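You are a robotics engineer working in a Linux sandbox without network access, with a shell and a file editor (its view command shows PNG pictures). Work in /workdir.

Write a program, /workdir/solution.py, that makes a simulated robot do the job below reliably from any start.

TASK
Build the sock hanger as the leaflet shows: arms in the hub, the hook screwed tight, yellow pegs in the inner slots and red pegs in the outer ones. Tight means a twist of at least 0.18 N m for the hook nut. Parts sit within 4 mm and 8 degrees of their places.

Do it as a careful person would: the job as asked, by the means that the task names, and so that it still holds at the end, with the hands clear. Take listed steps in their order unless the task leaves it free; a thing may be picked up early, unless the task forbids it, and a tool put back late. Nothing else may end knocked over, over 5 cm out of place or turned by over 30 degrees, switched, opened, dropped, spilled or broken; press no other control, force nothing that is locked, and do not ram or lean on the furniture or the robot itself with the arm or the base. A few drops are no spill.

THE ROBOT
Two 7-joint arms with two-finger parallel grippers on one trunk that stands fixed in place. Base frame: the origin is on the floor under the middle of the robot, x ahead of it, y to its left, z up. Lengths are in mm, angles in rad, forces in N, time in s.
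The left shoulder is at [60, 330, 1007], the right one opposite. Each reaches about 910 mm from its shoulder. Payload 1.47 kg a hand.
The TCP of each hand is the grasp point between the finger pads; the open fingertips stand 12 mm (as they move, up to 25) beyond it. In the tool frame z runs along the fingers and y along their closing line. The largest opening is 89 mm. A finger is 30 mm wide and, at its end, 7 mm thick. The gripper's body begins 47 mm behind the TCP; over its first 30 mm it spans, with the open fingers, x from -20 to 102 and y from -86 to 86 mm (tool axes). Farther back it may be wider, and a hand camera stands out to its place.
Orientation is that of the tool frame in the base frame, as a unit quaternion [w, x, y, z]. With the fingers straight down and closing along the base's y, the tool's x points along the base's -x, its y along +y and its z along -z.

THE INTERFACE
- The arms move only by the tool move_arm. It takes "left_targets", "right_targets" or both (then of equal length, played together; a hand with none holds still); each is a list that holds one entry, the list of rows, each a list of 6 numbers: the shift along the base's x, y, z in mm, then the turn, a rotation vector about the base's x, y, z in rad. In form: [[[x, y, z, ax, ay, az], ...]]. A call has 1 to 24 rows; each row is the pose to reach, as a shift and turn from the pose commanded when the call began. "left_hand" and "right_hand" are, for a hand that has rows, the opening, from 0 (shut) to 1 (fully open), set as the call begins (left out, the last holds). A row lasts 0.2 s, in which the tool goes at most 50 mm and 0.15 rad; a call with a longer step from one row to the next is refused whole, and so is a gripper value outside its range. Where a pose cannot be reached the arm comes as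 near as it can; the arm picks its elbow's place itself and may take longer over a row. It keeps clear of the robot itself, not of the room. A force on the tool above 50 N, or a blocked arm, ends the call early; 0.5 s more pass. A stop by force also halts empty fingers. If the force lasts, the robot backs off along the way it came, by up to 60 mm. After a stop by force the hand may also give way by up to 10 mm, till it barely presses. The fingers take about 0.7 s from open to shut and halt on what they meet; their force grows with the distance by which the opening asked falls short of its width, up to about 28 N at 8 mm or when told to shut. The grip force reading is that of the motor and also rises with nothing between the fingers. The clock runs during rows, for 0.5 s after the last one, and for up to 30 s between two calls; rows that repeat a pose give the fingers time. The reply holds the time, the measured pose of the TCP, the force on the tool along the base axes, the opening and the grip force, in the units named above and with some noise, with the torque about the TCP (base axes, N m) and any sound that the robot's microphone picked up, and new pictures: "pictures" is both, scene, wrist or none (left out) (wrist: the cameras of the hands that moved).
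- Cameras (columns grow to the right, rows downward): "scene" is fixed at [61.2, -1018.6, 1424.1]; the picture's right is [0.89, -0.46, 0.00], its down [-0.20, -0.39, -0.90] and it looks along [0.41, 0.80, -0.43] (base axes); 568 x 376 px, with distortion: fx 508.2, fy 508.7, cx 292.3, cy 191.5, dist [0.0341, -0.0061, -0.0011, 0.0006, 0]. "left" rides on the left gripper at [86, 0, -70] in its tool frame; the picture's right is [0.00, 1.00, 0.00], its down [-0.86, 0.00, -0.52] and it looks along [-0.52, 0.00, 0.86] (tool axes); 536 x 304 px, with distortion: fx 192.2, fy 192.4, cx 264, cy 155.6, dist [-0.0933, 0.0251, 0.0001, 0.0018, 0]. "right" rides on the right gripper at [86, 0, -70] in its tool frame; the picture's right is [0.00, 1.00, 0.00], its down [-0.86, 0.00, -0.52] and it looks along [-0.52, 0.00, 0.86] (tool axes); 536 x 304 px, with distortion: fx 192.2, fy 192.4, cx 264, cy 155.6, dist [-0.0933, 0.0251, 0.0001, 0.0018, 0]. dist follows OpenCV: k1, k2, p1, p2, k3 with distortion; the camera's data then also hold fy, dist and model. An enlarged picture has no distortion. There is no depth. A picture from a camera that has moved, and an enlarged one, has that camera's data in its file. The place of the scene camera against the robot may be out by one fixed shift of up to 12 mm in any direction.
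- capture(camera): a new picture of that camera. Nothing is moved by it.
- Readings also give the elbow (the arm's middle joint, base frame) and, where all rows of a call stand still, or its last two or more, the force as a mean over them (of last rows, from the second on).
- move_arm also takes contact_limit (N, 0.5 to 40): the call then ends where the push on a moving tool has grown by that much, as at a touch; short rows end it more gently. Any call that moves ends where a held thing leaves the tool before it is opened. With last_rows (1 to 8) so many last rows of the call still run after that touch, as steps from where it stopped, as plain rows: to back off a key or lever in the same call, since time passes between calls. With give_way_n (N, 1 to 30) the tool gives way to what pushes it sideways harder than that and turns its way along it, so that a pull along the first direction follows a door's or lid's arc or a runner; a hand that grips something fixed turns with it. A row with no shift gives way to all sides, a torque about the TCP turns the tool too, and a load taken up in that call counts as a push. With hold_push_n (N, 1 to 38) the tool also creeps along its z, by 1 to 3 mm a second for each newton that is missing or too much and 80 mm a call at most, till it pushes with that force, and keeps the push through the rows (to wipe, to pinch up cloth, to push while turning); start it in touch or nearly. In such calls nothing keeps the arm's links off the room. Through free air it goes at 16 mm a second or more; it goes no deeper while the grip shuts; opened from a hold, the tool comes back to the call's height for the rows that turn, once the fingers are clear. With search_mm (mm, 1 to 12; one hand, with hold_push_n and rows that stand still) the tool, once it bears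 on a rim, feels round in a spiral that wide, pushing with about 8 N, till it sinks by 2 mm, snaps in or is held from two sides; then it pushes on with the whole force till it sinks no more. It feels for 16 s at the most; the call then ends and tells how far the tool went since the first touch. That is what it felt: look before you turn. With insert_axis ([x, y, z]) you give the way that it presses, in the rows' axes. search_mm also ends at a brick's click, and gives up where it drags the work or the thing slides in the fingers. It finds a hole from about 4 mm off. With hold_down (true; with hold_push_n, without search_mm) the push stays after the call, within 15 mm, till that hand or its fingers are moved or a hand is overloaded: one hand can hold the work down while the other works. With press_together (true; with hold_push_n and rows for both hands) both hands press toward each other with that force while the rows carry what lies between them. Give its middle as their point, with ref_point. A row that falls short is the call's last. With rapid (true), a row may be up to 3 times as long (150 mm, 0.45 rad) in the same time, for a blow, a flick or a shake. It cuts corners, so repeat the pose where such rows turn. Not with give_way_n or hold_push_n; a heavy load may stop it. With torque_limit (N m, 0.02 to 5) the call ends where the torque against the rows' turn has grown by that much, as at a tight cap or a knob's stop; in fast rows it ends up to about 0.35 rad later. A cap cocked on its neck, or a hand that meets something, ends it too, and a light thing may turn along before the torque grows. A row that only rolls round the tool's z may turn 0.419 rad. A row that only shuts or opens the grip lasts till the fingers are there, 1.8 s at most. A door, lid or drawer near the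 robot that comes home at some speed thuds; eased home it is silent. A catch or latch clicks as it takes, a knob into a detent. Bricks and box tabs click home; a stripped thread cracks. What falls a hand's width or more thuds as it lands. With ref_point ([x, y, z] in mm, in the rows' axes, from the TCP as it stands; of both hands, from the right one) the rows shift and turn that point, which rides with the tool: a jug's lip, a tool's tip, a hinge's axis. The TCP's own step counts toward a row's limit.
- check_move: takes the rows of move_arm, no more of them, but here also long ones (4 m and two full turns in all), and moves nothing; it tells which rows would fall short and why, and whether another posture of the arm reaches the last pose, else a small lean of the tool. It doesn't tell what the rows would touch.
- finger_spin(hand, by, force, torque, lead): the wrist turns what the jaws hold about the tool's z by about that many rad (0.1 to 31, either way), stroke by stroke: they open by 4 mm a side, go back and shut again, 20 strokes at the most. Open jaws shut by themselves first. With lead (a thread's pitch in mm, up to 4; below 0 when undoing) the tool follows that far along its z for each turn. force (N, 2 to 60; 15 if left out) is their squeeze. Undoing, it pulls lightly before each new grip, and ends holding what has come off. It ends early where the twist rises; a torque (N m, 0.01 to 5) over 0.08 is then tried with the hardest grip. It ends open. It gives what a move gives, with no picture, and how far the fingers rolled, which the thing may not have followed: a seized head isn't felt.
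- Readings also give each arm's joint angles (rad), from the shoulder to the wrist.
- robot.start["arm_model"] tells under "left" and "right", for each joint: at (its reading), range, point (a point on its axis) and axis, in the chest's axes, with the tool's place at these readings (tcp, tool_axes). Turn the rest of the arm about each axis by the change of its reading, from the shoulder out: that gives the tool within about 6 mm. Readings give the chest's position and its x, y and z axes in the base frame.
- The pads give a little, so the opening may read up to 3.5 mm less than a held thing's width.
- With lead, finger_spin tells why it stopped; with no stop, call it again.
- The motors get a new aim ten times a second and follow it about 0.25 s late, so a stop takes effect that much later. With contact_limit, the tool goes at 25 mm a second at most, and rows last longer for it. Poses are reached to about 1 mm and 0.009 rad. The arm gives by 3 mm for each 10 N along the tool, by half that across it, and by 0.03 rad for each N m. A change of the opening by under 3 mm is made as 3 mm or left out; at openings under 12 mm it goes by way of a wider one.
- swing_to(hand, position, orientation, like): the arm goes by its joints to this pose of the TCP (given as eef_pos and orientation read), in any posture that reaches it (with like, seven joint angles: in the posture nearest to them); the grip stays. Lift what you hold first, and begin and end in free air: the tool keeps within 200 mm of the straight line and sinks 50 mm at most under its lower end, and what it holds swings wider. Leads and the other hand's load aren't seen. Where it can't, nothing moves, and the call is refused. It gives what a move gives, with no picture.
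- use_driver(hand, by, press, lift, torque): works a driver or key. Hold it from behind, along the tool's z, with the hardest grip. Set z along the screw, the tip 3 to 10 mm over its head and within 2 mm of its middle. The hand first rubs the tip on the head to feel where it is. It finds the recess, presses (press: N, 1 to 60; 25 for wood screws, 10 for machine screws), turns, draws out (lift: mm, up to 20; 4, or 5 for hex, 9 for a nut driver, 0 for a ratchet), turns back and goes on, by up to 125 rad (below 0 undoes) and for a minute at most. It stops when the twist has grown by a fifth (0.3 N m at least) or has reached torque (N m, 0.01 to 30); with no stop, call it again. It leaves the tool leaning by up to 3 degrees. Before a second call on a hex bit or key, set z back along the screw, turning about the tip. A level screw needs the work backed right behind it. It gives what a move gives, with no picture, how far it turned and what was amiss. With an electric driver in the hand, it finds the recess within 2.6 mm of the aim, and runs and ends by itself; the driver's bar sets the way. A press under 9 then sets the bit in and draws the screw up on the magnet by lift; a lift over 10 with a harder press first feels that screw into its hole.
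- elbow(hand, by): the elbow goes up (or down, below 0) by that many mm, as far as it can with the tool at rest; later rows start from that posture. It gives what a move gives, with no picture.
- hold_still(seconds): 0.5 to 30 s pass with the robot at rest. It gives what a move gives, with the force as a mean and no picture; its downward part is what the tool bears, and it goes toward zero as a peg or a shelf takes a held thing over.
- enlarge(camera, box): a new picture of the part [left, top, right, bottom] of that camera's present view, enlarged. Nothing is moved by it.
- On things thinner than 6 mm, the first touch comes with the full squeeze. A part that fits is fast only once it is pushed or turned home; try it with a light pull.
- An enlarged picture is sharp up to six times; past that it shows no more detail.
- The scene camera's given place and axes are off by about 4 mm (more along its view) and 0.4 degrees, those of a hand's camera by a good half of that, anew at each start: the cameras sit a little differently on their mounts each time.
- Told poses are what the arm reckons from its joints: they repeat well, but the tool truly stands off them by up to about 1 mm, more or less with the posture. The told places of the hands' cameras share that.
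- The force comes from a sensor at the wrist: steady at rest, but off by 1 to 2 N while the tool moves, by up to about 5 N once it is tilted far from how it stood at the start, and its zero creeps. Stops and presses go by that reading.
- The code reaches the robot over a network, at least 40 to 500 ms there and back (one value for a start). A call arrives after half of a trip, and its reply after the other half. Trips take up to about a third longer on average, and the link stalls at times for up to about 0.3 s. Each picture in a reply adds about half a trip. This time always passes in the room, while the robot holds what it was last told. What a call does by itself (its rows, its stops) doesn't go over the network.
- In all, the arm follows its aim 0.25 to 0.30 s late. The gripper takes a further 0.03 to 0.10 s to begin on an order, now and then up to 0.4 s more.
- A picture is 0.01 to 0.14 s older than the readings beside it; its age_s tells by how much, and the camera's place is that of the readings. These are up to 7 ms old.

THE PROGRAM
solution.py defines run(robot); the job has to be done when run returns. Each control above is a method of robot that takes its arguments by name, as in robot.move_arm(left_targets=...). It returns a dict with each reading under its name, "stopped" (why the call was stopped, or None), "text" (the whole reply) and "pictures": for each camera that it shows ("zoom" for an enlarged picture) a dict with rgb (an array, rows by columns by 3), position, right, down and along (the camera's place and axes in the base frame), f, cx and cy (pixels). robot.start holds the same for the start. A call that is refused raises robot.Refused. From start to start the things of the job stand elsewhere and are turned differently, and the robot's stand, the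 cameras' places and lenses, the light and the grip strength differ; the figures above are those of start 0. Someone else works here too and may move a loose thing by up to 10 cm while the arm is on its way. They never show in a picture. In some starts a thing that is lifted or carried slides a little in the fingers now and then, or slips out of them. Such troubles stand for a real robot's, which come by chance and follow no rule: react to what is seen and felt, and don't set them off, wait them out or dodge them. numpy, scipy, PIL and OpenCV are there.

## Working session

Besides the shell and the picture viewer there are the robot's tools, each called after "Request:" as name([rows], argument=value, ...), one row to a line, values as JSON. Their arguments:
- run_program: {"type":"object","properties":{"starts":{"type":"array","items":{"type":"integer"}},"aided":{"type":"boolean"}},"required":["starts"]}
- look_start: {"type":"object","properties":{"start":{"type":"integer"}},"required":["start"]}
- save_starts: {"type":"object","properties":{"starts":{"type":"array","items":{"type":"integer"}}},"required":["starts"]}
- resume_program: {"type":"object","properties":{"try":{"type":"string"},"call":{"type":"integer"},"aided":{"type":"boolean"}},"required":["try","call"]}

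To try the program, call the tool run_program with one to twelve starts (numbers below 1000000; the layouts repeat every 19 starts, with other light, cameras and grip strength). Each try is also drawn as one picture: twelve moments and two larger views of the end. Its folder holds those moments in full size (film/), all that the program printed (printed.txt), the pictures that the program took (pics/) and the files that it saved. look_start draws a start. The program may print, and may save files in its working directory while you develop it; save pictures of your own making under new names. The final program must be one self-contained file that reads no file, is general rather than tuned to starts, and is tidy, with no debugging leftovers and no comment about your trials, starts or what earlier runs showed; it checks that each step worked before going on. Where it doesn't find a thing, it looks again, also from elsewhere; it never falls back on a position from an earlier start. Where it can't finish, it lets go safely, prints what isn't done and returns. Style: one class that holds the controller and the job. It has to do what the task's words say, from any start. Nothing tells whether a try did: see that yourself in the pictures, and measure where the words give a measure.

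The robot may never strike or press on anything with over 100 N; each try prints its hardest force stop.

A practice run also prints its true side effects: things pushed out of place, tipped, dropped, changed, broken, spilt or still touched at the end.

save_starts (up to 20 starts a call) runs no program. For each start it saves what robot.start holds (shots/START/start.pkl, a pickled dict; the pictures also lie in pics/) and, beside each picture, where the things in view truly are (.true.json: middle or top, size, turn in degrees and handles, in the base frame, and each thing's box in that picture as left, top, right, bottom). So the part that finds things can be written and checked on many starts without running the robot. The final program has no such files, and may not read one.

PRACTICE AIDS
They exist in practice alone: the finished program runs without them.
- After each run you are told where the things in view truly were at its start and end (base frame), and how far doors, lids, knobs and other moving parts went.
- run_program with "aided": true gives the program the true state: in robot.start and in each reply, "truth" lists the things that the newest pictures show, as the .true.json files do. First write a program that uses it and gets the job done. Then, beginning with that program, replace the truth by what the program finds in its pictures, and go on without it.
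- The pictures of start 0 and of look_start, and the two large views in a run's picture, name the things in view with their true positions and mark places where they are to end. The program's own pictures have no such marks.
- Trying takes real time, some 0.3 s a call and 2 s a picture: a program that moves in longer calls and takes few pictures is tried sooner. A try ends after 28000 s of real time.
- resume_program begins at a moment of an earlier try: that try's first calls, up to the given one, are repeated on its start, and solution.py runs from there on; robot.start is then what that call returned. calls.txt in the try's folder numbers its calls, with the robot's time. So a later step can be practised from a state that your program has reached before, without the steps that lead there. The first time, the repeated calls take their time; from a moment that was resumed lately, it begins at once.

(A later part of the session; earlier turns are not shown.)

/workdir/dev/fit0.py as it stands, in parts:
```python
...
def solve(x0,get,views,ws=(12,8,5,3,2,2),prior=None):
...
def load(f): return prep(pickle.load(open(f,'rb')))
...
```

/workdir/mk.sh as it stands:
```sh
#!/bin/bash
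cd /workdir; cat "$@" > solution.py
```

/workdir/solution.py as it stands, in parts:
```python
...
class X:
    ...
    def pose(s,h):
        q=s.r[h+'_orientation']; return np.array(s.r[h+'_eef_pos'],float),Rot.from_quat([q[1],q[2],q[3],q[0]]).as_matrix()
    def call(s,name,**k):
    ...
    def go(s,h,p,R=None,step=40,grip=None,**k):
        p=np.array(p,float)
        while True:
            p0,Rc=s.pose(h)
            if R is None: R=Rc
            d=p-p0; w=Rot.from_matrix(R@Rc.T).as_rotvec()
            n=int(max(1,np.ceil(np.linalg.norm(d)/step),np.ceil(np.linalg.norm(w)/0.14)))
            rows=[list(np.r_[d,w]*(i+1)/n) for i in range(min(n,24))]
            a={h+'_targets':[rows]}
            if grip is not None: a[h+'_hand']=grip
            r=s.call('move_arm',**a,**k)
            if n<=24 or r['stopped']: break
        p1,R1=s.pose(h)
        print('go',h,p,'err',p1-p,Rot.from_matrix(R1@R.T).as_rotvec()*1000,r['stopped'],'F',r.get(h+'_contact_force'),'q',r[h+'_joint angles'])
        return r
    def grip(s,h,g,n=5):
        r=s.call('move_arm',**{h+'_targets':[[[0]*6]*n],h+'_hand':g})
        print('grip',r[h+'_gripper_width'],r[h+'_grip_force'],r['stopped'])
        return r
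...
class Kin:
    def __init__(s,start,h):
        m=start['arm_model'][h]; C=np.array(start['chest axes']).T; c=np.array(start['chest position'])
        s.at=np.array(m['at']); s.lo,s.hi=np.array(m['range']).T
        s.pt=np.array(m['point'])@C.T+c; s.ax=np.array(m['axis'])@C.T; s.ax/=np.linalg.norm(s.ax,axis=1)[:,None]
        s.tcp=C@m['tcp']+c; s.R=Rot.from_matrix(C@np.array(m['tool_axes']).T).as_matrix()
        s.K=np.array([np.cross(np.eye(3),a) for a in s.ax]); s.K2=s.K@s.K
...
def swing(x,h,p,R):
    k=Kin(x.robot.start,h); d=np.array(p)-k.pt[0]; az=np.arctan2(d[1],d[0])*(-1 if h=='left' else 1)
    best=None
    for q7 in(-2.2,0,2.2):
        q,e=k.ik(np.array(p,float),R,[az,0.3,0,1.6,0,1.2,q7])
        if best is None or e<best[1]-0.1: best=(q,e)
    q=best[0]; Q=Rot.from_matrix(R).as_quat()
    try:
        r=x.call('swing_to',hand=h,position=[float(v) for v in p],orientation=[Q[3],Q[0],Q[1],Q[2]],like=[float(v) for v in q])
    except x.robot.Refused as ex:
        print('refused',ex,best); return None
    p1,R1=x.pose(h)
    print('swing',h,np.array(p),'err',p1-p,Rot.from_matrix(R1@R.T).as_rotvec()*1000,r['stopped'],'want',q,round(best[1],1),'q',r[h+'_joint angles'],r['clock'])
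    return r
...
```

View /tmp/m.png

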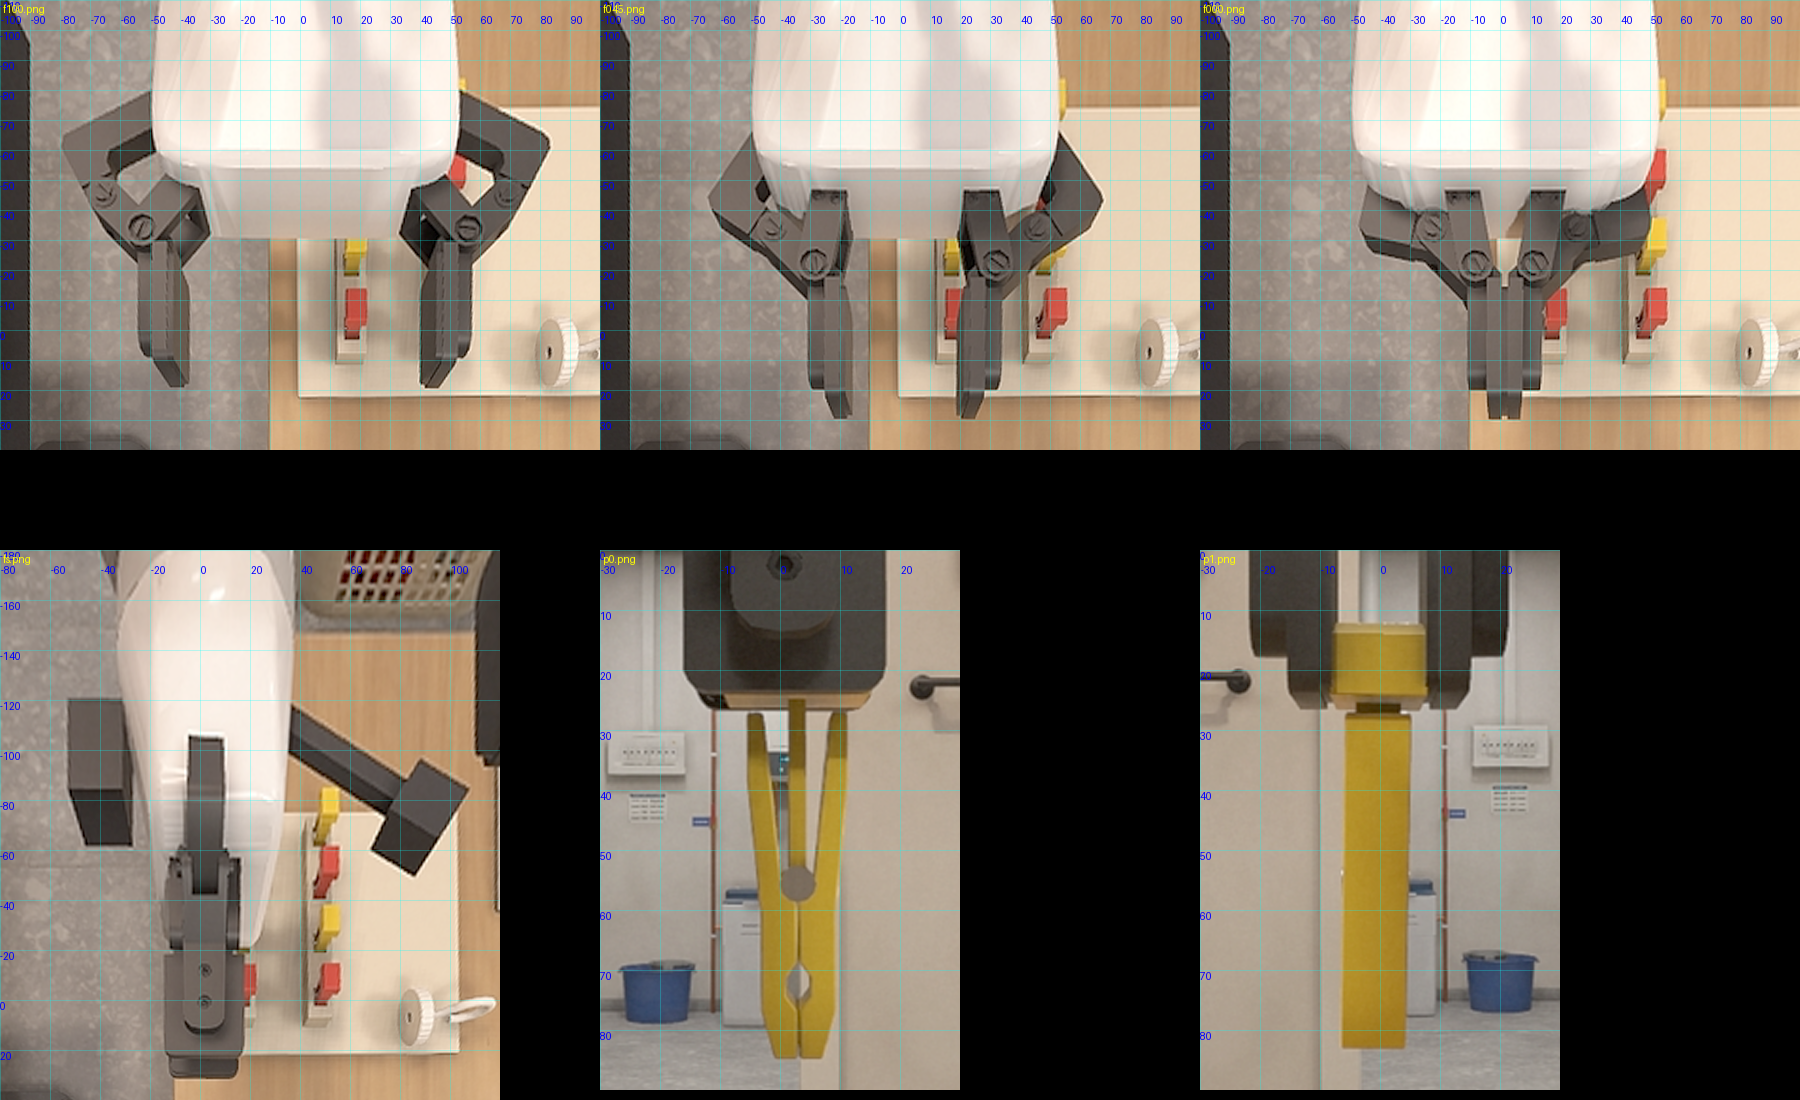

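```bash
cd /workdir; python3 - <<'E'
import pickle,numpy as np
from scipy.spatial.transform import Rotation as Rot
np.set_printoptions(precision=3,suppress=True)
for i in range(0,19,3):
    s=pickle.load(open(f'shots/{i}/start.pkl','rb'))
    for h in('left','right'):
        p=s['pictures'][h];R=np.array(s['arm_model'][h]['tool_axes']).T
        print(i,h,R.T@(p['position']-s[h+'_eef_pos']),R.T@p['along'],p['f'],p['cx'],p['cy'],p['dist'][:2])
E
cat > dev/p1_geometry.py <<'E'
"""Builds the sock hanger: arms into the hub, hook nut screwed tight, yellow pegs, red pegs.

Every part is located by fitting its edge model to pictures from the hand cameras. Grasps, hand-overs
and paths are chosen with the arms' own kinematics and a clearance check. Poses are 4 x 4 matrices in
the base frame; lengths are in mm and angles in rad.
"""
from functools import lru_cache
from itertools import product
from types import SimpleNamespace as Record

import cv2
import numpy as np
from numpy.linalg import inv, norm
from scipy.spatial import ConvexHull
from scipy.spatial.transform import Rotation

HANDS = ("left", "right")
OTHER = {"left": "right", "right": "left"}
X, Y, Z = np.eye(3)
PI = np.pi
FULL_OPENING = 88.9
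TABLE_HEIGHT = 740.0
BOARD = 8.0                                # thickness of the boards that the parts lie on
HUB_HEIGHT = 104.0                         # from the table to the top of the hub's crown
ARM_SEAT = 12.55                           # from the hub's axis to the head of a seated arm
SLOTS = {"yellow": 59.5, "red": 103.5}     # from an arm's head to the slot for each colour
PEG_HEAD, PEG_LENGTH = 12.0, 72.0
STUD = 12.0


# ---------------------------------------------------------------- poses

def shift(x=0.0, y=0.0, z=0.0):
    pose = np.eye(4)
    pose[:3, 3] = x, y, z
    return pose


def turn(x=0.0, y=0.0, z=0.0):
    pose = np.eye(4)
    pose[:3, :3] = Rotation.from_rotvec([x, y, z]).as_matrix()
    return pose


def frame(origin, x, y, z):
    pose = shift(*origin)
    pose[:3, :3] = Rotation.from_matrix(np.column_stack([x, y, z])).as_matrix()
    return pose


def nudge(step):
    return shift(*step[:3]) @ turn(*step[3:])


def apply(pose, points):
    return np.asarray(points, float) @ pose[:3, :3].T + pose[:3, 3]


def unit(v):
    return v / (norm(v, axis=-1, keepdims=True) + 1e-12)


def between(a, b):
    """The shift and the rotation vector, in base axes, that lead from pose a to pose b."""
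    return np.r_[b[:3, 3] - a[:3, 3], Rotation.from_matrix(b[:3, :3] @ a[:3, :3].T).as_rotvec()]


def advance(pose, step):
    moved = turn(*step[3:]) @ pose
    moved[:3, 3] = pose[:3, 3] + step[:3]
    return moved


def apart(a, b):
    step = between(a, b)
    return norm(step[:3]), norm(step[3:])


def about(point, rotation):
    return shift(*point) @ rotation @ shift(*-np.asarray(point, float))


def heading(v):
    return np.arctan2(v[1], v[0])


def wrap(angle, period=2 * PI):
    return (angle + period / 2) % period - period / 2


def upright(yaw, lean=0.0):
    """Tool pointing down with its camera towards yaw; lean swings the fingers towards the camera."""
    return turn(z=yaw) @ turn(x=PI) @ turn(y=lean)


# ---------------------------------------------------------------- shapes

def box(x0, x1, y0, y1, z0, z1):
    return np.array(list(product((x0, x1), (y0, y1), (z0, z1))), float)


def drum(*rings, sides=16):
    """Corners of a convex body of revolution given as (radius, height) pairs."""
    a = np.arange(sides) * 2 * PI / sides
    return np.vstack([np.c_[r * np.cos(a), r * np.sin(a), np.full(sides, z)] for r, z in rings])


def line(a, b, count, radius=0.0):
    """Edge samples as rows of point, tangent and radius; a radius marks the outline of a rod."""
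    a, b = np.array(a, float), np.array(b, float)
    t = (np.arange(count)[:, None] + 0.75) / (count + 0.5)
    return np.c_[a + t * (b - a), np.tile(unit(b - a), (count, 1)), np.full(count, radius)]


def rod(a, b, count, radius):
    return np.vstack([line(a, b, count, radius), line(a, b, count, -radius)])


def circle(radius, z, count):
    a = np.arange(count) * 2 * PI / count
    flat = np.zeros(count)
    return np.c_[radius * np.cos(a), radius * np.sin(a), flat + z, -np.sin(a), np.cos(a), flat, flat]


def outline(corners, z, counts):
    ends = zip(corners, corners[1:] + corners[:1], counts)
    return np.vstack([line((*a, z), (*b, z), n) for a, b, n in ends])


def rectangle(x0, x1, half, z, counts):
    return outline([(x0, half), (x1, half), (x1, -half), (x0, -half)], z, counts * 2)


def moved_edges(pose, edges):
    return np.c_[apply(pose, edges[:, :3]), edges[:, 3:6] @ pose[:3, :3].T, edges[:, 6]]


def skin_of(bodies, spacing):
    """Points that cover the surfaces of convex bodies."""
    points = []
    for corners in bodies:
        for triangle in corners[ConvexHull(corners).simplices]:
            n = int(norm(triangle - np.roll(triangle, 1, 0), axis=1).max() / spacing * 1.5) + 1
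            weights = [(i, j, n - i - j) for i in range(n + 1) for j in range(n + 1 - i)]
            points.append(np.array(weights) / n @ triangle)
    points = np.vstack(points)
    first = np.unique(np.round(points / spacing), axis=0, return_index=True)[1]
    return np.vstack([points[first], *[corners for corners in bodies if len(corners) <= 16]])


def shape(bodies, edges=(), spacing=8.0):
    """A rigid thing: convex bodies for clearance and occlusion, edges for fitting."""
    planes = [np.unique(ConvexHull(corners).equations.round(5), axis=0) for corners in bodies]
    corners = np.vstack(bodies)
    centre = (corners.min(0) + corners.max(0)) / 2
    return Record(bodies=bodies, planes=np.vstack(planes), corners=corners, centre=centre,
                  starts=np.cumsum([0] + [len(p) for p in planes[:-1]]),
                  radius=norm(corners - centre, axis=1).max(), skin=skin_of(bodies, spacing),
                  edges=np.vstack(edges) if len(edges) else None)


def hub_shape():
    """Origin in the middle of the crown's top, a T-slot on each of the x and y axes."""
    bodies = [box(-12.2, 12.2, -12.2, 12.2, -20, 0), drum((32, -24), (32, -20), sides=24), drum((4, 0), (4, STUD)),
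              drum((15, -99), (15, -24)), drum((50, -HUB_HEIGHT), (50, -98.6), sides=24)]
    edges = [circle(32, -19.7, 48), circle(49.9, -98.6, 72)]
    for k in range(4):
        pose = turn(z=k * PI / 2)
        parts = [line((12.2, -8.45, 0), (12.2, 8.45, 0), 5)]
        for s in (1, -1):
            wall = [(12.2, 8.45 * s), (20.9, 8.45 * s), (20.9, 4.5 * s), (27.95, 4.5 * s), (27.95, 12.15 * s),
                    (12.2, 12.15 * s)]
            parts += [outline(wall, 0, [3, 2, 3, 3, 5])] + [line((*c, 0), (*c, -20), 3) for c in wall[2:5]]
            bodies += [apply(pose, box(11, 28, 8.45 * s, 12.2 * s, -20, 0)),
                       apply(pose, box(20.9, 28, 4.5 * s, 12.2 * s, -20, 0))]
        edges.append(moved_edges(pose, np.vstack(parts)))
    return shape(bodies, edges)


def arm_shape():
    """Origin on the top face at the end of the T-head, x towards the tip."""
    half = [(0, 7.9), (7.8, 7.9), (7.8, 3.95), (21.65, 3.95), (21.65, 10.95), (121.35, 10.95)]
    edges = [outline(half + [(x, -y) for x, y in half[::-1]], 0, [3, 2, 4, 3, 20, 6, 20, 3, 4, 2, 3, 5]),
             rectangle(21.65, 121.35, 10.95, -11.8, [20, 6])]
    for s in (1, -1):
        edges += [line((x, 10.95 * s, 0), (x, 10.95 * s, -11.8), 3) for x in (21.65, 121.35)]
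        edges += [line((x, 7.9 * s, 0), (x, 7.9 * s, -17.3), 4) for x in (0, 7.8)]
        edges += [line((9, 2.3 * s, -19.8), (23, 2.3 * s, -19.8), 4), line((2, 6.2 * s, -19.8), (6, 6.2 * s, -19.8), 2)]
    edges += [rectangle(x - 9.15, x + 9.15, 6.28, z, [5, 4]) for x in SLOTS.values() for z in (0, -11.8)]
    bodies = [np.vstack([box(0, 7.8, -7.9, 7.9, -17.5, 0), box(1.7, 6.1, -6.2, 6.2, -19.9, -19)]),
              np.vstack([box(7, 25.3, -3.95, 3.95, -17.5, 0), box(7, 23.6, -2.3, 2.3, -19.9, -19)]),
              box(21.65, 121.35, 6.28, 10.95, -11.8, 0), box(21.65, 121.35, -10.95, -6.28, -11.8, 0)]
    bodies += [box(a, b, -10.95, 10.95, -11.8, 0) for a, b in ((21.65, 50.35), (68.65, 94.35), (112.65, 121.35))]
    return shape(bodies, edges)


def peg_shape():
    """Origin in the middle of the head's top, x along the head, the legs towards -z."""
    legs = [(8.2, -14.5), (8.1, -24), (6.3, -44), (6.1, -63), (4.1, -PEG_LENGTH)]
    edges = [rectangle(-12, 12, 8, -1.2, [7, 5]), rectangle(-12, 12, 8, -PEG_HEAD, [7, 5]),
             rectangle(-4.1, 4.1, 5.3, -PEG_LENGTH, [3, 4])]
    for s, t in product((1, -1), repeat=2):
        edges.append(line((12 * s, 8 * t, -1.2), (12 * s, 8 * t, -PEG_HEAD), 3))
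        edges += [line((a[0] * s, 5.3 * t, a[1]), (b[0] * s, 5.3 * t, b[1]), n)
                  for a, b, n in zip(legs, legs[1:], (3, 5, 5, 3))]
    rings = [box(-x, x, -5.3, 5.3, z, z) for x, z in legs]
    bodies = [np.vstack([box(-12, 12, -8, 8, -PEG_HEAD, -1.2), box(-10.8, 10.8, -6.8, 6.8, -1, 0)]),
              np.vstack(rings[:3]), np.vstack(rings[2:])]
    return shape(bodies, edges, 6.0)


def nut_shape(d=(26, 25.3, 0.8, 9.2, 16.5, 27, 62, 18, 3.9, -0.6, 3.5)):
    """Origin in the middle of the disc's underside, z up the hook, which bulges towards +x."""
    rim, lip, low, high, cone, stem, mid, ring, tube, first, last = d
    path = [(0, 0, cone), (0, 0, stem)]
    path += [(ring * np.cos(a), 0, mid + ring * np.sin(a)) for a in np.linspace(first, last, 11)]
    counts = [4, 7] + [2] * 10
    edges = [circle(lip, low, 40), circle(lip, high, 40), circle(4.2, 0, 10), rod((0, 0, low), (0, 0, high), 4, rim)]
    edges += [rod(a, b, n, tube) for a, b, n in zip(path, path[1:], counts)]
    bodies = [drum((lip, low - 0.5), (lip, high), (5, cone), sides=24)]
    for a, b in zip(np.array(path), np.array(path[1:])):
        along = unit(b - a)
        bodies.append(apply(frame(a, Y, np.cross(along, Y), along), drum((tube, 0), (tube, norm(b - a)), sides=6)))
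    return shape(bodies, edges)


def leaflet_shape():
    """Origin in the middle of the front lower edge, x to the back."""
    corners = [(0, -210, 2), (0, 210, 2), (135, 210, 265), (135, -210, 265)]
    edges = [line(a, b, 24) for a, b in zip(corners, corners[1:] + corners[:1])]
    return shape([np.array(corners + [(193, -210, 0), (193, 210, 0)], float)], edges, 80.0)


def fingertip(opening):
    """How far the fingertips stand beyond the TCP."""
    return np.sqrt(55.0 ** 2 - (opening / 2 - 9) ** 2) - 30


@lru_cache(maxsize=None)
def gripper_shape(opening):
    tip, y = fingertip(opening), opening / 2
    knuckle = 49 + 0.42 * opening, -32 - 0.36 * opening
    bodies = [np.vstack([box(-20, 20, -42, 42, -49, -48), box(-27, 27, -52, 52, -90, -62),
                         box(-38, 38, -40, 40, -150, -140)]),
              box(-55, -27, -14, 14, -130, -76), box(70, 105, -15, 15, -97, -48),
              np.vstack([box(35, 36, -6, 6, -122, -106), box(79, 80, -6, 6, -92, -76)])]
    for s in (1, -1):
        link = [(y, tip - 44), (y + 13, tip - 36), knuckle, (knuckle[0], knuckle[1] - 10), (50, -82), (15, -52)]
        bodies += [np.vstack([box(-15.5, 15.5, s * y, s * (y + 6.5), tip - 45, tip - 3.5),
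                              box(-12, 12, s * y, s * (y + 6), tip - 1, tip)]),
                   box(-9, 9, s * (y + 6), s * (y + 13), tip - 45, tip - 9),
                   np.array([(x, s * a, b) for a, b in link for x in (-15, 15)])]
    hand = shape(bodies, spacing=13.0)
    hand.blinds = shape(bodies[:1] + bodies[4:], spacing=100.0)
    hand.skin = np.vstack([hand.skin, skin_of([bodies[4], bodies[7]], 6.0)])
    return hand


def distance(body, points):
    """A lower bound of each point's distance from a shape, in the shape's frame; negative inside."""
    heights = points @ body.planes[:, :3].T + body.planes[:, 3]
    return np.maximum.reduceat(heights, body.starts, axis=1).min(1)


def hidden(body, points, eye, margin):
    """Which points the shape, grown by the margin, hides from the eye; all in the shape's frame."""
    normals = body.planes[:, :3].T
    rate = (eye - points) @ normals
    rate[np.abs(rate) < 1e-9] = 1e-9
    t = (margin - body.planes[:, 3] - points @ normals) / rate
    enter = np.maximum.reduceat(np.where(rate < 0, t, 0), body.starts, axis=1)
    leave = np.minimum.reduceat(np.where(rate > 0, t, 1), body.starts, axis=1)
    return (np.maximum(enter, 0) < np.minimum(leave, 1)).any(1)


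HUB, ARM, PEG, NUT, LEAFLET = hub_shape(), arm_shape(), peg_shape(), nut_shape(), leaflet_shape()
RACK = shape([box(-28, 28, -12, 12, -PEG_LENGTH, -43)])
E
python3 -c "
import time;t=time.time()
exec(open('dev/p1_geometry.py').read())
print(time.time()-t,[ (len(s.skin),len(s.planes),len(s.edges)) for s in (HUB,ARM,PEG,NUT,LEAFLET)]);t=time.time();g=gripper_shape(30);print(len(g.skin),len(g.planes),time.time()-t)"
```

```text
0 left [ 86.235   0.515 -70.257] [-0.517 -0.001  0.856] 192.2 264.0 155.6 [-0.093  0.025]
0 right [ 86.214  -0.817 -70.383] [-0.518 -0.001  0.856] 192.2 264.0 155.6 [-0.093  0.025]
3 left [ 86.414   0.637 -70.382] [-0.517  0.003  0.856] 192.2 264.0 155.6 [-0.093  0.025]
3 right [ 86.35   -0.546 -70.76 ] [-0.517  0.003  0.856] 192.2 264.0 155.6 [-0.093  0.025]
6 left [ 86.321   0.694 -70.174] [-0.517  0.     0.856] 192.2 264.0 155.6 [-0.093  0.025]
6 right [ 86.438  -0.68  -70.28 ] [-0.517  0.     0.856] 192.2 264.0 155.6 [-0.093  0.025]
9 left [ 86.328   0.613 -70.465] [-0.517  0.001  0.856] 192.2 264.0 155.6 [-0.093  0.025]
9 right [ 86.035  -0.617 -70.657] [-0.517  0.     0.856] 192.2 264.0 155.6 [-0.093  0.025]
12 left [ 86.415   0.529 -70.503] [-0.515 -0.002  0.857] 192.2 264.0 155.6 [-0.093  0.025]
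12 right [ 86.102  -1.031 -70.32 ] [-0.516 -0.002  0.857] 192.2 264.0 155.6 [-0.093  0.025]
15 left [ 86.105   0.763 -70.371] [-0.517  0.001  0.856] 192.2 264.0 155.6 [-0.093  0.025]
15 right [ 86.472  -0.666 -70.435] [-0.517  0.001  0.856] 192.2 264.0 155.6 [-0.093  0.025]
18 left [ 86.372   0.636 -70.635] [-0.516 -0.001  0.856] 192.2 264.0 155.6 [-0.093  0.025]
18 right [ 86.207  -0.724 -70.391] [-0.517 -0.001  0.856] 192.2 264.0 155.6 [-0.093  0.025]
0.24039697647094727 [(799, 190, 340), (166, 49, 239), (140, 26, 138), (272, 146, 160), (76, 5, 96)]
911 84 0.012203454971313477
```

```bash
cd /workdir; python3 - <<'E'
import pickle,numpy as np,glob
np.set_printoptions(precision=3,suppress=True)
for f in sorted(glob.glob('runs/005_start5/hub?.pkl'))+sorted(glob.glob('runs/005_start5/arm[02]?.pkl'))+glob.glob('runs/004_start0/[np]*.pkl'):
    p=pickle.load(open(f,'rb'));t,R=p['tool']
    print(f[-10:],R.T@(p['position']-t),R.T@p['along'],R.T@p['right'])
E
```

```text
5/hub0.pkl [ 86.503   0.472 -70.503] [-0.516  0.001  0.856] [ 0.     1.    -0.002]
5/hub1.pkl [ 86.512   0.755 -70.5  ] [-0.515 -0.001  0.857] [0.001 1.    0.001]
5/hub2.pkl [ 86.101   0.356 -70.699] [-0.517  0.002  0.856] [ 0.003  1.    -0.   ]
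5/hub3.pkl [ 85.961   0.8   -69.572] [-0.519 -0.     0.855] [0.001 1.    0.001]
5/hub4.pkl [ 86.698   0.452 -69.242] [-0.517 -0.001  0.856] [0.002 1.    0.002]
5/hub5.pkl [ 86.075   0.29  -70.266] [-0.52   0.001  0.854] [ 0.001  1.    -0.   ]
5/hub6.pkl [ 86.486  -0.22  -70.013] [-0.519  0.001  0.855] [0.002 1.    0.   ]
/arm00.pkl [ 86.679   0.334 -69.903] [-0.517 -0.001  0.856] [0.    1.    0.001]
/arm01.pkl [ 85.883   1.132 -70.228] [-0.518  0.002  0.855] [ 0.003  1.    -0.001]
/arm02.pkl [ 86.45    0.409 -70.6  ] [-0.517 -0.     0.856] [0.002 1.    0.001]
/arm20.pkl [ 86.491   0.181 -70.163] [-0.517  0.001  0.856] [-0.001  1.    -0.001]
/arm21.pkl [ 86.055   0.713 -70.129] [-0.517 -0.001  0.856] [0.001 1.    0.002]
/arm22.pkl [ 86.796   0.346 -70.255] [-0.516  0.001  0.857] [ 0.001  1.    -0.001]
/nut_a.pkl [ 86.141  -1.5   -70.628] [-0.519 -0.001  0.855] [-0.001  1.     0.001]
0/pegw.pkl [ 84.935  -0.771 -71.18 ] [-0.514 -0.002  0.858] [-0.002  1.     0.001]
/peg_a.pkl [ 85.235  -0.67  -71.083] [-0.514 -0.002  0.858] [-0.002  1.     0.001]
eg_top.pkl [ 86.64   -0.873 -70.527] [-0.519 -0.     0.855] [0. 1. 0.]
/nut_b.pkl [ 86.2  -0.7 -70.2] [-0.517 -0.001  0.856] [-0.002  1.     0.   ]
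```

```bash
cd /workdir; cat > dev/p2_vision.py <<'E'


# ---------------------------------------------------------------- pictures

def camera_pose(picture):
    return frame(picture["position"], picture["right"], picture["down"], picture["along"])


def make_view(picture, camera, blinds):
    """A distortion-free picture with its camera's pose and the (pose, shape) pairs that block it."""
    rgb = picture["rgb"].astype(np.float32) / 255
    image = cv2.GaussianBlur(np.sqrt(rgb), (0, 0), 0.7)
    grain = np.median(norm(np.diff(image, axis=1), axis=2))
    return Record(rgb=rgb, image=image, threshold=max(0.011, 1.5 * grain), camera=camera, blinds=blinds,
                  f=picture["f"], middle=np.array([picture["cx"], picture["cy"]]), size=np.array(rgb.shape[1::-1]))


def project(view, points):
    local = (points - view.camera[:3, 3]) @ view.camera[:3, :3]
    return view.middle + view.f * local[..., :2] / np.maximum(local[..., 2:], 1.0)


def inside(view, pixels, border):
    return ((pixels >= border) & (pixels <= view.size - 1 - border)).all(-1)


def sample(image, pixels):
    pixels = pixels.astype(np.float32)
    return cv2.remap(image, pixels[..., 0], pixels[..., 1], cv2.INTER_LINEAR, borderMode=cv2.BORDER_REPLICATE)


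def visible_edges(view, body, pose):
    """The edge samples that the view shows: their points in the body's frame, pixels and normals."""
    eye = view.camera[:3, 3]
    local_eye = apply(inv(pose), eye)
    points, tangents, radii = np.split(body.edges, [3, 6], axis=1)
    rays = unit(points - local_eye)
    across = np.cross(tangents, rays)
    points = points + unit(across) * radii
    world = apply(pose, points)
    pixels = project(view, world)
    along = unit(project(view, apply(pose, points + tangents)) - pixels)
    shown = inside(view, pixels, 3) & (norm(across, axis=1) > 0.25) & ~hidden(body, points, local_eye, -0.25)
    for place, blind in view.blinds:
        back = inv(place)
        shown[shown] = ~hidden(blind, apply(back, world[shown]), apply(back, eye), 0.8)
    return points[shown], pixels[shown], np.c_[along[:, 1], -along[:, 0]][shown]


def find_edges(view, pixels, normals, window):
    """The offset along each normal to the likeliest edge within the window, and whether there is one."""
    offsets = np.arange(-window - 1, window + 1.1, 0.5)
    lines = pixels[:, None] + offsets[:, None] * normals[:, None]
    side = np.c_[-normals[:, 1], normals[:, 0]][:, None]
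    profile = sum(sample(view.image, lines + k * side) for k in (-1.5, 0, 1.5)) / 3
    slope = norm(profile[:, 2:] - profile[:, :-2], axis=2)
    before, here, after, offsets = slope[:, :-2], slope[:, 1:-1], slope[:, 2:], offsets[2:-2]
    peaks = (here >= before) & (here > after) & (here > view.threshold)
    merit = peaks * np.sqrt(here) * np.exp(-(offsets / (0.85 * window)) ** 2)
    best = np.arange(len(pixels)), merit.argmax(1)
    bend = np.minimum(before[best] - 2 * here[best] + after[best], -1e-9)
    return offsets[best[1]] + np.clip(0.25 * (before[best] - after[best]) / bend, -0.5, 0.5), merit[best] > 0


def match_edges(view, body, pose, window):
    points, pixels, normals = visible_edges(view, body, pose)
    if not len(points):
        return points, pixels, normals, 0
    offsets, found = find_edges(view, pixels, normals, window)
    return points[found], (pixels + offsets[:, None] * normals)[found], normals[found], len(points)


def edge_errors(view, pose, points, targets, normals):
    """Pixel errors with their derivatives by a nudge of the body and by a nudge of the camera."""
    relative = inv(view.camera) @ pose
    local = apply(relative, points)
    flat = local[:, :2] / local[:, 2:]
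    errors = ((view.middle + view.f * flat - targets) * normals).sum(1)
    slope = np.c_[normals, -(normals * flat).sum(1)] * view.f / local[:, 2:]
    own = slope @ relative[:3, :3]
    return errors, np.c_[own, np.cross(points, own)], -np.c_[slope, np.cross(local, slope)]


def fit(body, pose, views, windows=(10, 6, 4, 2.5, 2), spread=(30, 30, 30, 0.5, 0.5, 0.5), trim=None):
    """Moves a pose until the body's edges lie on those of the views.

    spread is the expected error of the given pose along and about the body's axes. With trim, the like
    spread of the camera's mount, the views' cameras are corrected too. The result's score is the share
    of the visible samples that lie on an edge.
    """
    stiffness = 1 / np.square(np.r_[spread, trim if trim else [1e-6] * 6])
    gone = np.zeros(12)
    for window in windows:
        matches = [match_edges(view, body, pose, window) for view in views]
        for _ in range(3):
            terms = [edge_errors(view, pose, *match[:3]) for view, match in zip(views, matches)]
            errors = np.concatenate([term[0] for term in terms])
            slopes = np.vstack([np.c_[term[1], term[2]] for term in terms])
            scale = max(0.5, window / 4)
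            weighted = slopes.T / (scale ** 2 + errors ** 2) / 4
            step = -np.linalg.solve(weighted @ slopes + np.diag(stiffness), weighted @ errors + stiffness * gone)
            gone += step
            pose = pose @ nudge(step[:6])
            for view in views if trim else ():
                view.camera = view.camera @ nudge(step[6:])
    count = sum(match[3] for match in matches)
    return Record(pose=pose, count=count, score=np.exp(-errors ** 2).sum() / max(count, 25))
E
cat > dev/p3_control.py <<'E'


class SockHanger:
    """The controller of both arms and the job that it does with them."""

    def __init__(self, robot):
        self.robot = robot
        self.readings = dict(robot.start)
        self.hands = {name: self.describe_hand(name) for name in HANDS}
        self.left, self.right = self.hands.values()
        self.table = TABLE_HEIGHT
        self.things = []

    # ------------------------------------------------------------ kinematics

    def describe_hand(self, name):
        start = self.robot.start
        model, picture = start["arm_model"][name], start["pictures"][name]
        chest = frame(start["chest position"], *start["chest axes"])
        axes = unit(np.array(model["axis"]) @ chest[:3, :3].T)
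        home = chest @ frame(model["tcp"], *model["tool_axes"])
        aim = frame(start[name + "_eef_pos"], *home[:3, :3].T)
        return Record(name=name, side=1 if name == "left" else -1, zero=np.array(model["at"]),
                      limits=np.array(model["range"]).T, points=apply(chest, model["point"]), axes=axes,
                      cross=np.array([np.cross(np.eye(3), axis) for axis in axes]), home=home, aim=aim,
                      mount=inv(aim) @ camera_pose(picture), trim=np.eye(4), lens=picture, load=None)

    @staticmethod
    def forward(hand, postures):
        """Tool poses, joint points and joint axes for rows of joint angles."""
        angles = np.atleast_2d(postures) - hand.zero
        rotation, offset = np.tile(np.eye(3), (len(angles), 1, 1)), np.zeros((len(angles), 3))
        points, axes = [], []
        for point, axis, cross, angle in zip(hand.points, hand.axes, hand.cross, angles.T[:, :, None, None]):
            points.append(rotation @ point + offset)
            axes.append(rotation @ axis)
            rotation = rotation @ (np.eye(3) + np.sin(angle) * cross + (1 - np.cos(angle)) * cross @ cross)
            offset = points[-1] - rotation @ point
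        poses = np.tile(np.eye(4), (len(angles), 1, 1))
        poses[:, :3, :3], poses[:, :3, 3] = rotation, offset
        return poses @ hand.home, np.stack(points, 1), np.stack(axes, 1)

    def postures(self, hand, poses):
        """Elbow-up joint angles for tool poses, and the strain of each: infinite where out of reach."""
        poses = np.asarray(poses).reshape(-1, 4, 4)
        wrist = poses[:, :3, 3] - 240 * poses[:, :3, 2] - hand.points[0]
        q = np.tile([0, 0.2, 0, 1.7, 0, 1.3, 0], (len(poses), 1))
        q[:, 0] = heading(wrist.T) * hand.axes[0, 2]
        now = self.forward(hand, q)[0]
        twist = np.swapaxes(now[:, :3, :3], 1, 2) @ poses[:, :3, :3]
        spin = np.arctan2(twist[:, 1, 0] - twist[:, 0, 1], twist[:, 0, 0] + twist[:, 1, 1])
        q[:, 6] = spin * np.sign(hand.axes[6] @ hand.home[:3, 2])
        free, todo = [0, 1, 3, 4, 5, 6], np.arange(len(poses))
        for _ in range(30):
            now, points, axes = self.forward(hand, q[todo])
            turns = Rotation.from_matrix(poses[todo, :3, :3] @ np.swapaxes(now[:, :3, :3], 1, 2)).as_rotvec()
            error = np.c_[(poses[todo, :3, 3] - now[:, :3, 3]) / 300, turns]
            slopes = np.concatenate([np.cross(axes, now[:, None, :3, 3] - points) / 300, axes], 2)[:, free]
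            step = np.linalg.solve(slopes @ np.swapaxes(slopes, 1, 2) + 1e-3 * np.eye(6), slopes @ error[..., None])[..., 0]
            q[todo[:, None], free] += step / np.maximum(1, np.abs(step).max(1, keepdims=True) / 0.5)
            q[:, 3] = np.maximum(q[:, 3], 0.45)
            todo = todo[norm(error, axis=1) > 1e-3]
            if not len(todo):
                break
        q[:, [4, 6]] = wrap(q[:, [4, 6]])
        room = np.minimum(q - hand.limits[0], hand.limits[1] - q).min(1) - 0.07
        slack = np.minimum.reduce([room * 2, (q[:, 3] - 0.62), (q[:, 5] - 0.25)])
        strain = np.where(slack > 0, np.maximum(0, 1 - slack / 0.4) ** 2, np.inf)
        strain[todo] = np.inf
        return q, strain

    def joints(self, hand):
        return np.array(self.readings[hand.name + "_joint angles"])

    def pose(self, hand):
        w, x, y, z = self.readings[hand.name + "_orientation"]
        return shift(*self.readings[hand.name + "_eef_pos"]) @ turn(*Rotation.from_quat([x, y, z, w]).as_rotvec())

    def opening(self, hand):
        return self.readings[hand.name + "_gripper_width"]

    # ------------------------------------------------------------ clearance

    def stance(self, hand, posture=None, opening=None):
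        """A hand's tool pose, gripper shape and arm (as balls) in a posture, by default the present one."""
        poses, points, _ = self.forward(hand, self.joints(hand) if posture is None else posture)
        tool, (shoulder, elbow, wrist) = poses[0], points[0, [0, 3, 5]]
        balls = np.vstack([np.linspace(shoulder, elbow, 5), np.linspace(elbow, wrist, 7)[1:],
                           apply(tool, [(0, 0, -245), (0, 0, -205), (0, 0, -165)])])
        return Record(tool=tool, gripper=gripper_shape(round(self.opening(hand) if opening is None else opening)),
                      balls=balls, radii=np.array([70] * 5 + [70, 70, 65, 60, 60, 55, 52, 45, 42]))

    def obstacles(self, *ignored):
        return [(thing.pose, thing.shape) for thing in self.things
                if thing.pose is not None and not any(thing is other for other in ignored)]

    @staticmethod
    def gap(points, obstacles, radii=0.0):
        """The least distance, up to 40 mm, of points or balls from (pose, shape) pairs."""
        least, radii = 40.0, np.broadcast_to(radii, len(points))
        for pose, body in obstacles:
            near = norm(points - apply(pose, body.centre), axis=1) < body.radius + radii + least
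            if near.any():
                least = min(least, (distance(body, apply(inv(pose), points[near])) - radii[near]).min())
        return least

    def mutual_gap(self, a, b):
        """The least distance between two stances, the grippers among themselves left aside."""
        balls = (norm(a.balls[:, None] - b.balls, axis=2) - a.radii[:, None] - b.radii).min()
        return min(balls, self.gap(a.balls, [(b.tool, b.gripper)], a.radii),
                   self.gap(b.balls, [(a.tool, a.gripper)], b.radii))

    def arm_gap(self, stance, obstacles):
        """How far the arm's links stay from the table and the obstacles."""
        over_table = stance.balls[:, 2] - stance.radii - self.table - 25
        return min(over_table.min(), self.gap(stance.balls, obstacles, stance.radii))

    def clearance(self, hand, posture, obstacles, other):
        """The free room round the arm, its gripper and its load in a posture."""
        stance = self.stance(hand, posture)
        points = apply(stance.tool, stance.gripper.skin)
        if hand.load:
            points = np.vstack([points, apply(stance.tool @ hand.load.grip, hand.load.shape.skin)])
        return min(points[:, 2].min() - self.table - 22, self.gap(points, obstacles + [(other.tool, other.gripper)]),
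                   self.arm_gap(stance, obstacles), self.mutual_gap(stance, other))

    # ------------------------------------------------------------ motion

    def call(self, control, **arguments):
        reply = getattr(self.robot, control)(**arguments)
        self.readings.update(reply)
        return reply

    def move(self, hand, goal=None, opening=None, step=25.0, spin=0.12, rest=1, **options):
        """Goes straight to a pose, at most step mm and spin rad a row. Tells whether it got there unstopped."""
        goal = hand.aim if goal is None else goal
        if opening is not None:
            options[hand.name + "_hand"] = float(np.clip(opening / FULL_OPENING, 0, 1))
        while True:
            way = between(hand.aim, goal)
            count = int(max(norm(way[:3]) / step, norm(way[3:]) / spin)) + 1
            shares = np.minimum(np.arange(1, count + rest + 1) / count, 1)[:24]
            reply = self.call("move_arm", **{hand.name + "_targets": [np.outer(shares, way).tolist()]}, **options)
            if reply["stopped"]:
                hand.aim = self.pose(hand)
                return False
            hand.aim = advance(hand.aim, way * shares[-1])
            if shares[-1] == 1:
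                return True

    def grip(self, hand, opening):
        self.move(hand, opening=opening, rest=0)
        return self.opening(hand)

    def swing(self, hand, posture):
        goal = self.forward(hand, posture)[0][0]
        x, y, z, w = Rotation.from_matrix(goal[:3, :3]).as_quat().tolist()
        reply = self.call("swing_to", hand=hand.name, position=goal[:3, 3].tolist(), orientation=[w, x, y, z],
                          like=posture.tolist())
        hand.aim = self.pose(hand) if reply["stopped"] else goal
        return not reply["stopped"]

    def route(self, hand, goal):
        """Postures that lead to the goal posture, raised at the shoulder as far as the way needs it."""
        obstacles, other = self.obstacles(), self.stance(self.hands[OTHER[hand.name]])
        start = self.joints(hand)
        ends = [self.clearance(hand, q, obstacles, other) for q in (start, goal)]

        def free(a, b):
            path = np.linspace(a, b, int((np.abs(b - a) / [0.03, 0.03, 0.1, 0.04, 0.08, 0.08, 0.15]).max()) + 2)
            tips = self.forward(hand, path)[0][:, :3, 3]
            if tips[:, 2].min() < min(tips[0, 2], tips[-1, 2]) - 35:
                return False
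            need = 16 if ends[0] > 20 < ends[1] else np.minimum(16, np.minimum(
                ends[0] - 2 + 0.1 * norm(tips - self.pose(hand)[:3, 3], axis=1),
                ends[1] - 2 + 0.1 * norm(tips - self.forward(hand, goal)[0][0, :3, 3], axis=1)))
            return all(self.clearance(hand, q, obstacles, other) > room
                       for q, room in zip(path, np.broadcast_to(need, len(path))))

        lifts = (0, 0.12, 0.25, 0.42, 0.65)
        for first, last in sorted(product(lifts, repeat=2), key=lambda pair: max(pair) + 0.3 * sum(pair)):
            stops = [start] + [q - lift * np.eye(7)[1] for q, lift in ((start, first), (goal, last)) if lift] + [goal]
            if all(free(a, b) for a, b in zip(stops, stops[1:])):
                return stops
        return None

    def travel(self, hand, goal):
        """Takes the tool through free air to a pose."""
        (posture,), (strain,) = self.postures(hand, goal)
        stops = self.route(hand, posture) if strain < np.inf else None
        if stops is None:
            raise RuntimeError(f"the {hand.name} hand has no free way")
        for a, b in zip(stops, stops[1:]):
            pieces = int(np.abs(b - a)[:6].max() / 1.1) + 1
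            for q in np.linspace(a, b, pieces + 1)[1:]:
                if not self.swing(hand, q):
                    raise RuntimeError(f"the {hand.name} hand was stopped on its way: {self.readings['stopped']}")
        self.move(hand, goal, rest=0)

    def park(self, hand):
        goal = shift(290, 500 * hand.side, 1100) @ upright(0.6 * hand.side)
        if apart(hand.aim, goal)[0] > 5:
            self.travel(hand, goal)

    # ------------------------------------------------------------ looking

    def look(self, hand, points=None, margin=10.0):
        """A view through the hand's camera, enlarged to the given points and a margin in mm round them."""
        lens = hand.lens
        size = np.array(lens["rgb"].shape[1::-1])
        low, span = np.zeros(2), size
        if points is not None:
            local = apply(inv(hand.aim @ hand.mount @ hand.trim), points)
            depth = np.maximum(local[:, 2:], 20)
            flat = np.clip(local[:, :2] / depth, -1.7, 1.7)
            square = (flat ** 2).sum(1, keepdims=True)
            flat *= 1 + lens["dist"][0] * square + lens["dist"][1] * square ** 2
            pixels = np.vstack([flat + s * margin / depth for s in (1, -1)]) * lens["f"] + (lens["cx"], lens["cy"])
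            pixels = np.clip(pixels, 0, size)
            span = size * np.clip((np.ptp(pixels, axis=0) / size).max(), 1 / 6, 1)
            low = np.clip((pixels.min(0) + pixels.max(0) - span) / 2, 0, size - span)
        area = [int(round(v)) for v in (*low, *(low + span))]
        picture = self.call("enlarge", camera=hand.name, box=area)["pictures"]["zoom"]
        told = camera_pose(picture)
        tool, other = told @ inv(hand.mount), self.stance(self.hands[OTHER[hand.name]])
        view = make_view(picture, told @ hand.trim, [(tool, self.stance(hand).gripper.blinds)])
        if apart(tool, other.tool)[0] < 350:
            view.blinds.append((other.tool, other.gripper))
        view.tool, view.told = tool, told
        return view

    @staticmethod
    def viewpoint(hand, target, orientation, reach):
        """The tool pose that puts the target on the camera's axis, reach mm away."""
        return shift(*target) @ orientation @ shift(*-apply(hand.mount, (0, 0, reach)))
E
cat > dev/dbg.py <<'E'


import pickle, time
from PIL import Image
np.set_printoptions(precision=2, suppress=True, linewidth=160)
def dump_view(v):
    return dict(rgb=(v.rgb*255+.5).astype(np.uint8), f=v.f, cx=v.middle[0], cy=v.middle[1], camera=v.camera, told=v.told, tool=v.tool, opening=v.opening, hand=v.hand)
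def load_view(f):
    d=pickle.load(open(f,'rb')); v=make_view(d,d['camera'],[(d['tool'],gripper_shape(round(d['opening'])).blinds)]); v.tool=d['tool']; v.told=d['told']; v.hand=d['hand']; v.opening=d['opening']; return v
def overlay(v, items, k=2):
    im=cv2.resize((v.rgb*255).astype(np.uint8),None,fx=k,fy=k,interpolation=cv2.INTER_CUBIC)
    for body,pose in items:
        for a in visible_edges(v,body,pose)[1]: cv2.circle(im,tuple(np.round(((a+.5)*k-.5)*16).astype(int)),9*k,(255,0,255),-1,cv2.LINE_AA,4)
    return Image.fromarray(im)
def ps(M):
    return f"{M[:3,3]} {Rotation.from_matrix(M[:3,:3]).as_euler('ZYX',degrees=True)}"
class Dev(SockHanger):
    n=0
    def look(self,hand,*a,**k):
        v=super().look(hand,*a,**k); v.opening=self.opening(hand); v.hand=hand.name
        self.n+=1; v.n=self.n; pickle.dump(dump_view(v),open(f'v{self.n:03d}.pkl','wb')); return v
    def truth(self,name): return [t for t in self.robot.start['truth'] if t['name']==name]
E
cat > dev/e5.py <<'E'
def run(robot):
    j=Dev(robot); L,R=j.left,j.right
    j.park(R)
    for hand,ys in((L,(480,130)),(R,(-20,-270))):
        for y in ys:
            for x,lean in((440,0.2),):
                j.travel(hand,shift(x,y,1130)@upright(PI if False else (PI*0.5 if False else PI-hand.side*0.0),lean)) if False else None
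                p=shift(470,y,1130)@upright(0,0.42)
                j.travel(hand,p); print(j.joints(hand),j.readings['clock'])
                j.look(hand); j.look(hand,np.array([[350,y-200,760],[780,y+200,760]]),0)
        j.park(hand)
E
./mk.sh dev/p1_geometry.py dev/p2_vision.py dev/p3_control.py dev/dbg.py dev/e5.py
cat > /tmp/t.py <<'E'
exec(open('solution.py').read())
st=pickle.load(open('shots/0/start.pkl','rb'))
j=Dev(Record(start=st))
for h in(j.left,j.right):
  for p in (shift(470,130*h.side,1130)@upright(0,0.42),shift(470,130*h.side,1130)@upright(0,0.0),shift(290,500*h.side,1100)@upright(.6*h.side),shift(600,100,850)@upright(2),shift(430,-20,1000)@turn(x=h.side*PI/2)):
    t=time.time();print(h.name,j.postures(h,p),time.time()-t, (p@h.mount)[:3,2:].T)
t=time.time();print(j.route(j.right,j.postures(j.right,shift(290,-500,1100)@upright(-.6))[0][0]),time.time()-t)
E
python3 /tmp/t.py
```

```text
left (array([[ 0.55, -0.36,  0.  ,  2.06, -0.24,  1.08,  0.63]]), array([0.])) 0.0013523101806640625 [[  -0.12    0.     -0.99]
 [ 520.09  129.5  1229.31]]
left (array([[ 0.45, -0.05,  0.  ,  1.63,  0.  ,  1.56,  0.45]]), array([0.])) 0.001058816909790039 [[  -0.52    0.     -0.86]
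 [ 556.24  129.5  1200.26]]
left (array([[-0.64, -0.64,  0.  ,  2.22, -0.  ,  1.56, -0.04]]), array([0.])) 0.0012161731719970703 [[  -0.43   -0.29   -0.86]
 [ 361.45  548.28 1170.26]]
left (array([[0.4 , 0.51, 0.  , 1.69, 0.  , 0.94, 2.4 ]]), array([0.])) 0.0010120868682861328 [[  0.21  -0.47  -0.86]
 [564.57 178.62 920.26]]
left (array([[ 0.31,  0.09,  0.  ,  2.42,  1.82,  1.39, -0.97]]), array([0.])) 0.0016505718231201172 [[  -0.52   -0.86   -0.  ]
 [ 516.24   50.26 1000.5 ]]
right (array([[ 0.55, -0.36,  0.  ,  2.06, -0.24,  1.08,  0.63]]), array([0.])) 0.0010657310485839844 [[  -0.12    0.     -0.99]
 [ 520.02 -129.17 1229.42]]
right (array([[ 0.45, -0.05,  0.  ,  1.63, -0.  ,  1.56,  0.45]]), array([0.])) 0.0010352134704589844 [[  -0.52    0.     -0.86]
 [ 556.21 -129.17 1200.38]]
right (array([[-0.64, -0.64,  0.  ,  2.22, -0.  ,  1.56, -0.04]]), array([0.])) 0.0011703968048095703 [[  -0.43    0.29   -0.86]
 [ 361.63 -547.99 1170.38]]
right (array([[ 0.67,  0.93,  0.  ,  0.99, -0.  ,  1.22, -1.33]]), array([0.01])) 0.0012371540069580078 [[  0.21  -0.47  -0.86]
 [563.36 178.05 920.38]]
right (array([[ 0.19,  0.06,  0.  ,  2.46,  1.73,  1.46, -0.96]]), array([0.])) 0.0017180442810058594 [[  -0.52    0.86    0.  ]
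 [ 516.21  -90.38 1000.83]]
[array([ 1.3 , -0.76, -0.68,  2.07, -0.46,  1.69, -2.44]), array([-0.64, -0.64,  0.  ,  2.22, -0.  ,  1.56, -0.04])] 0.030893802642822266
```

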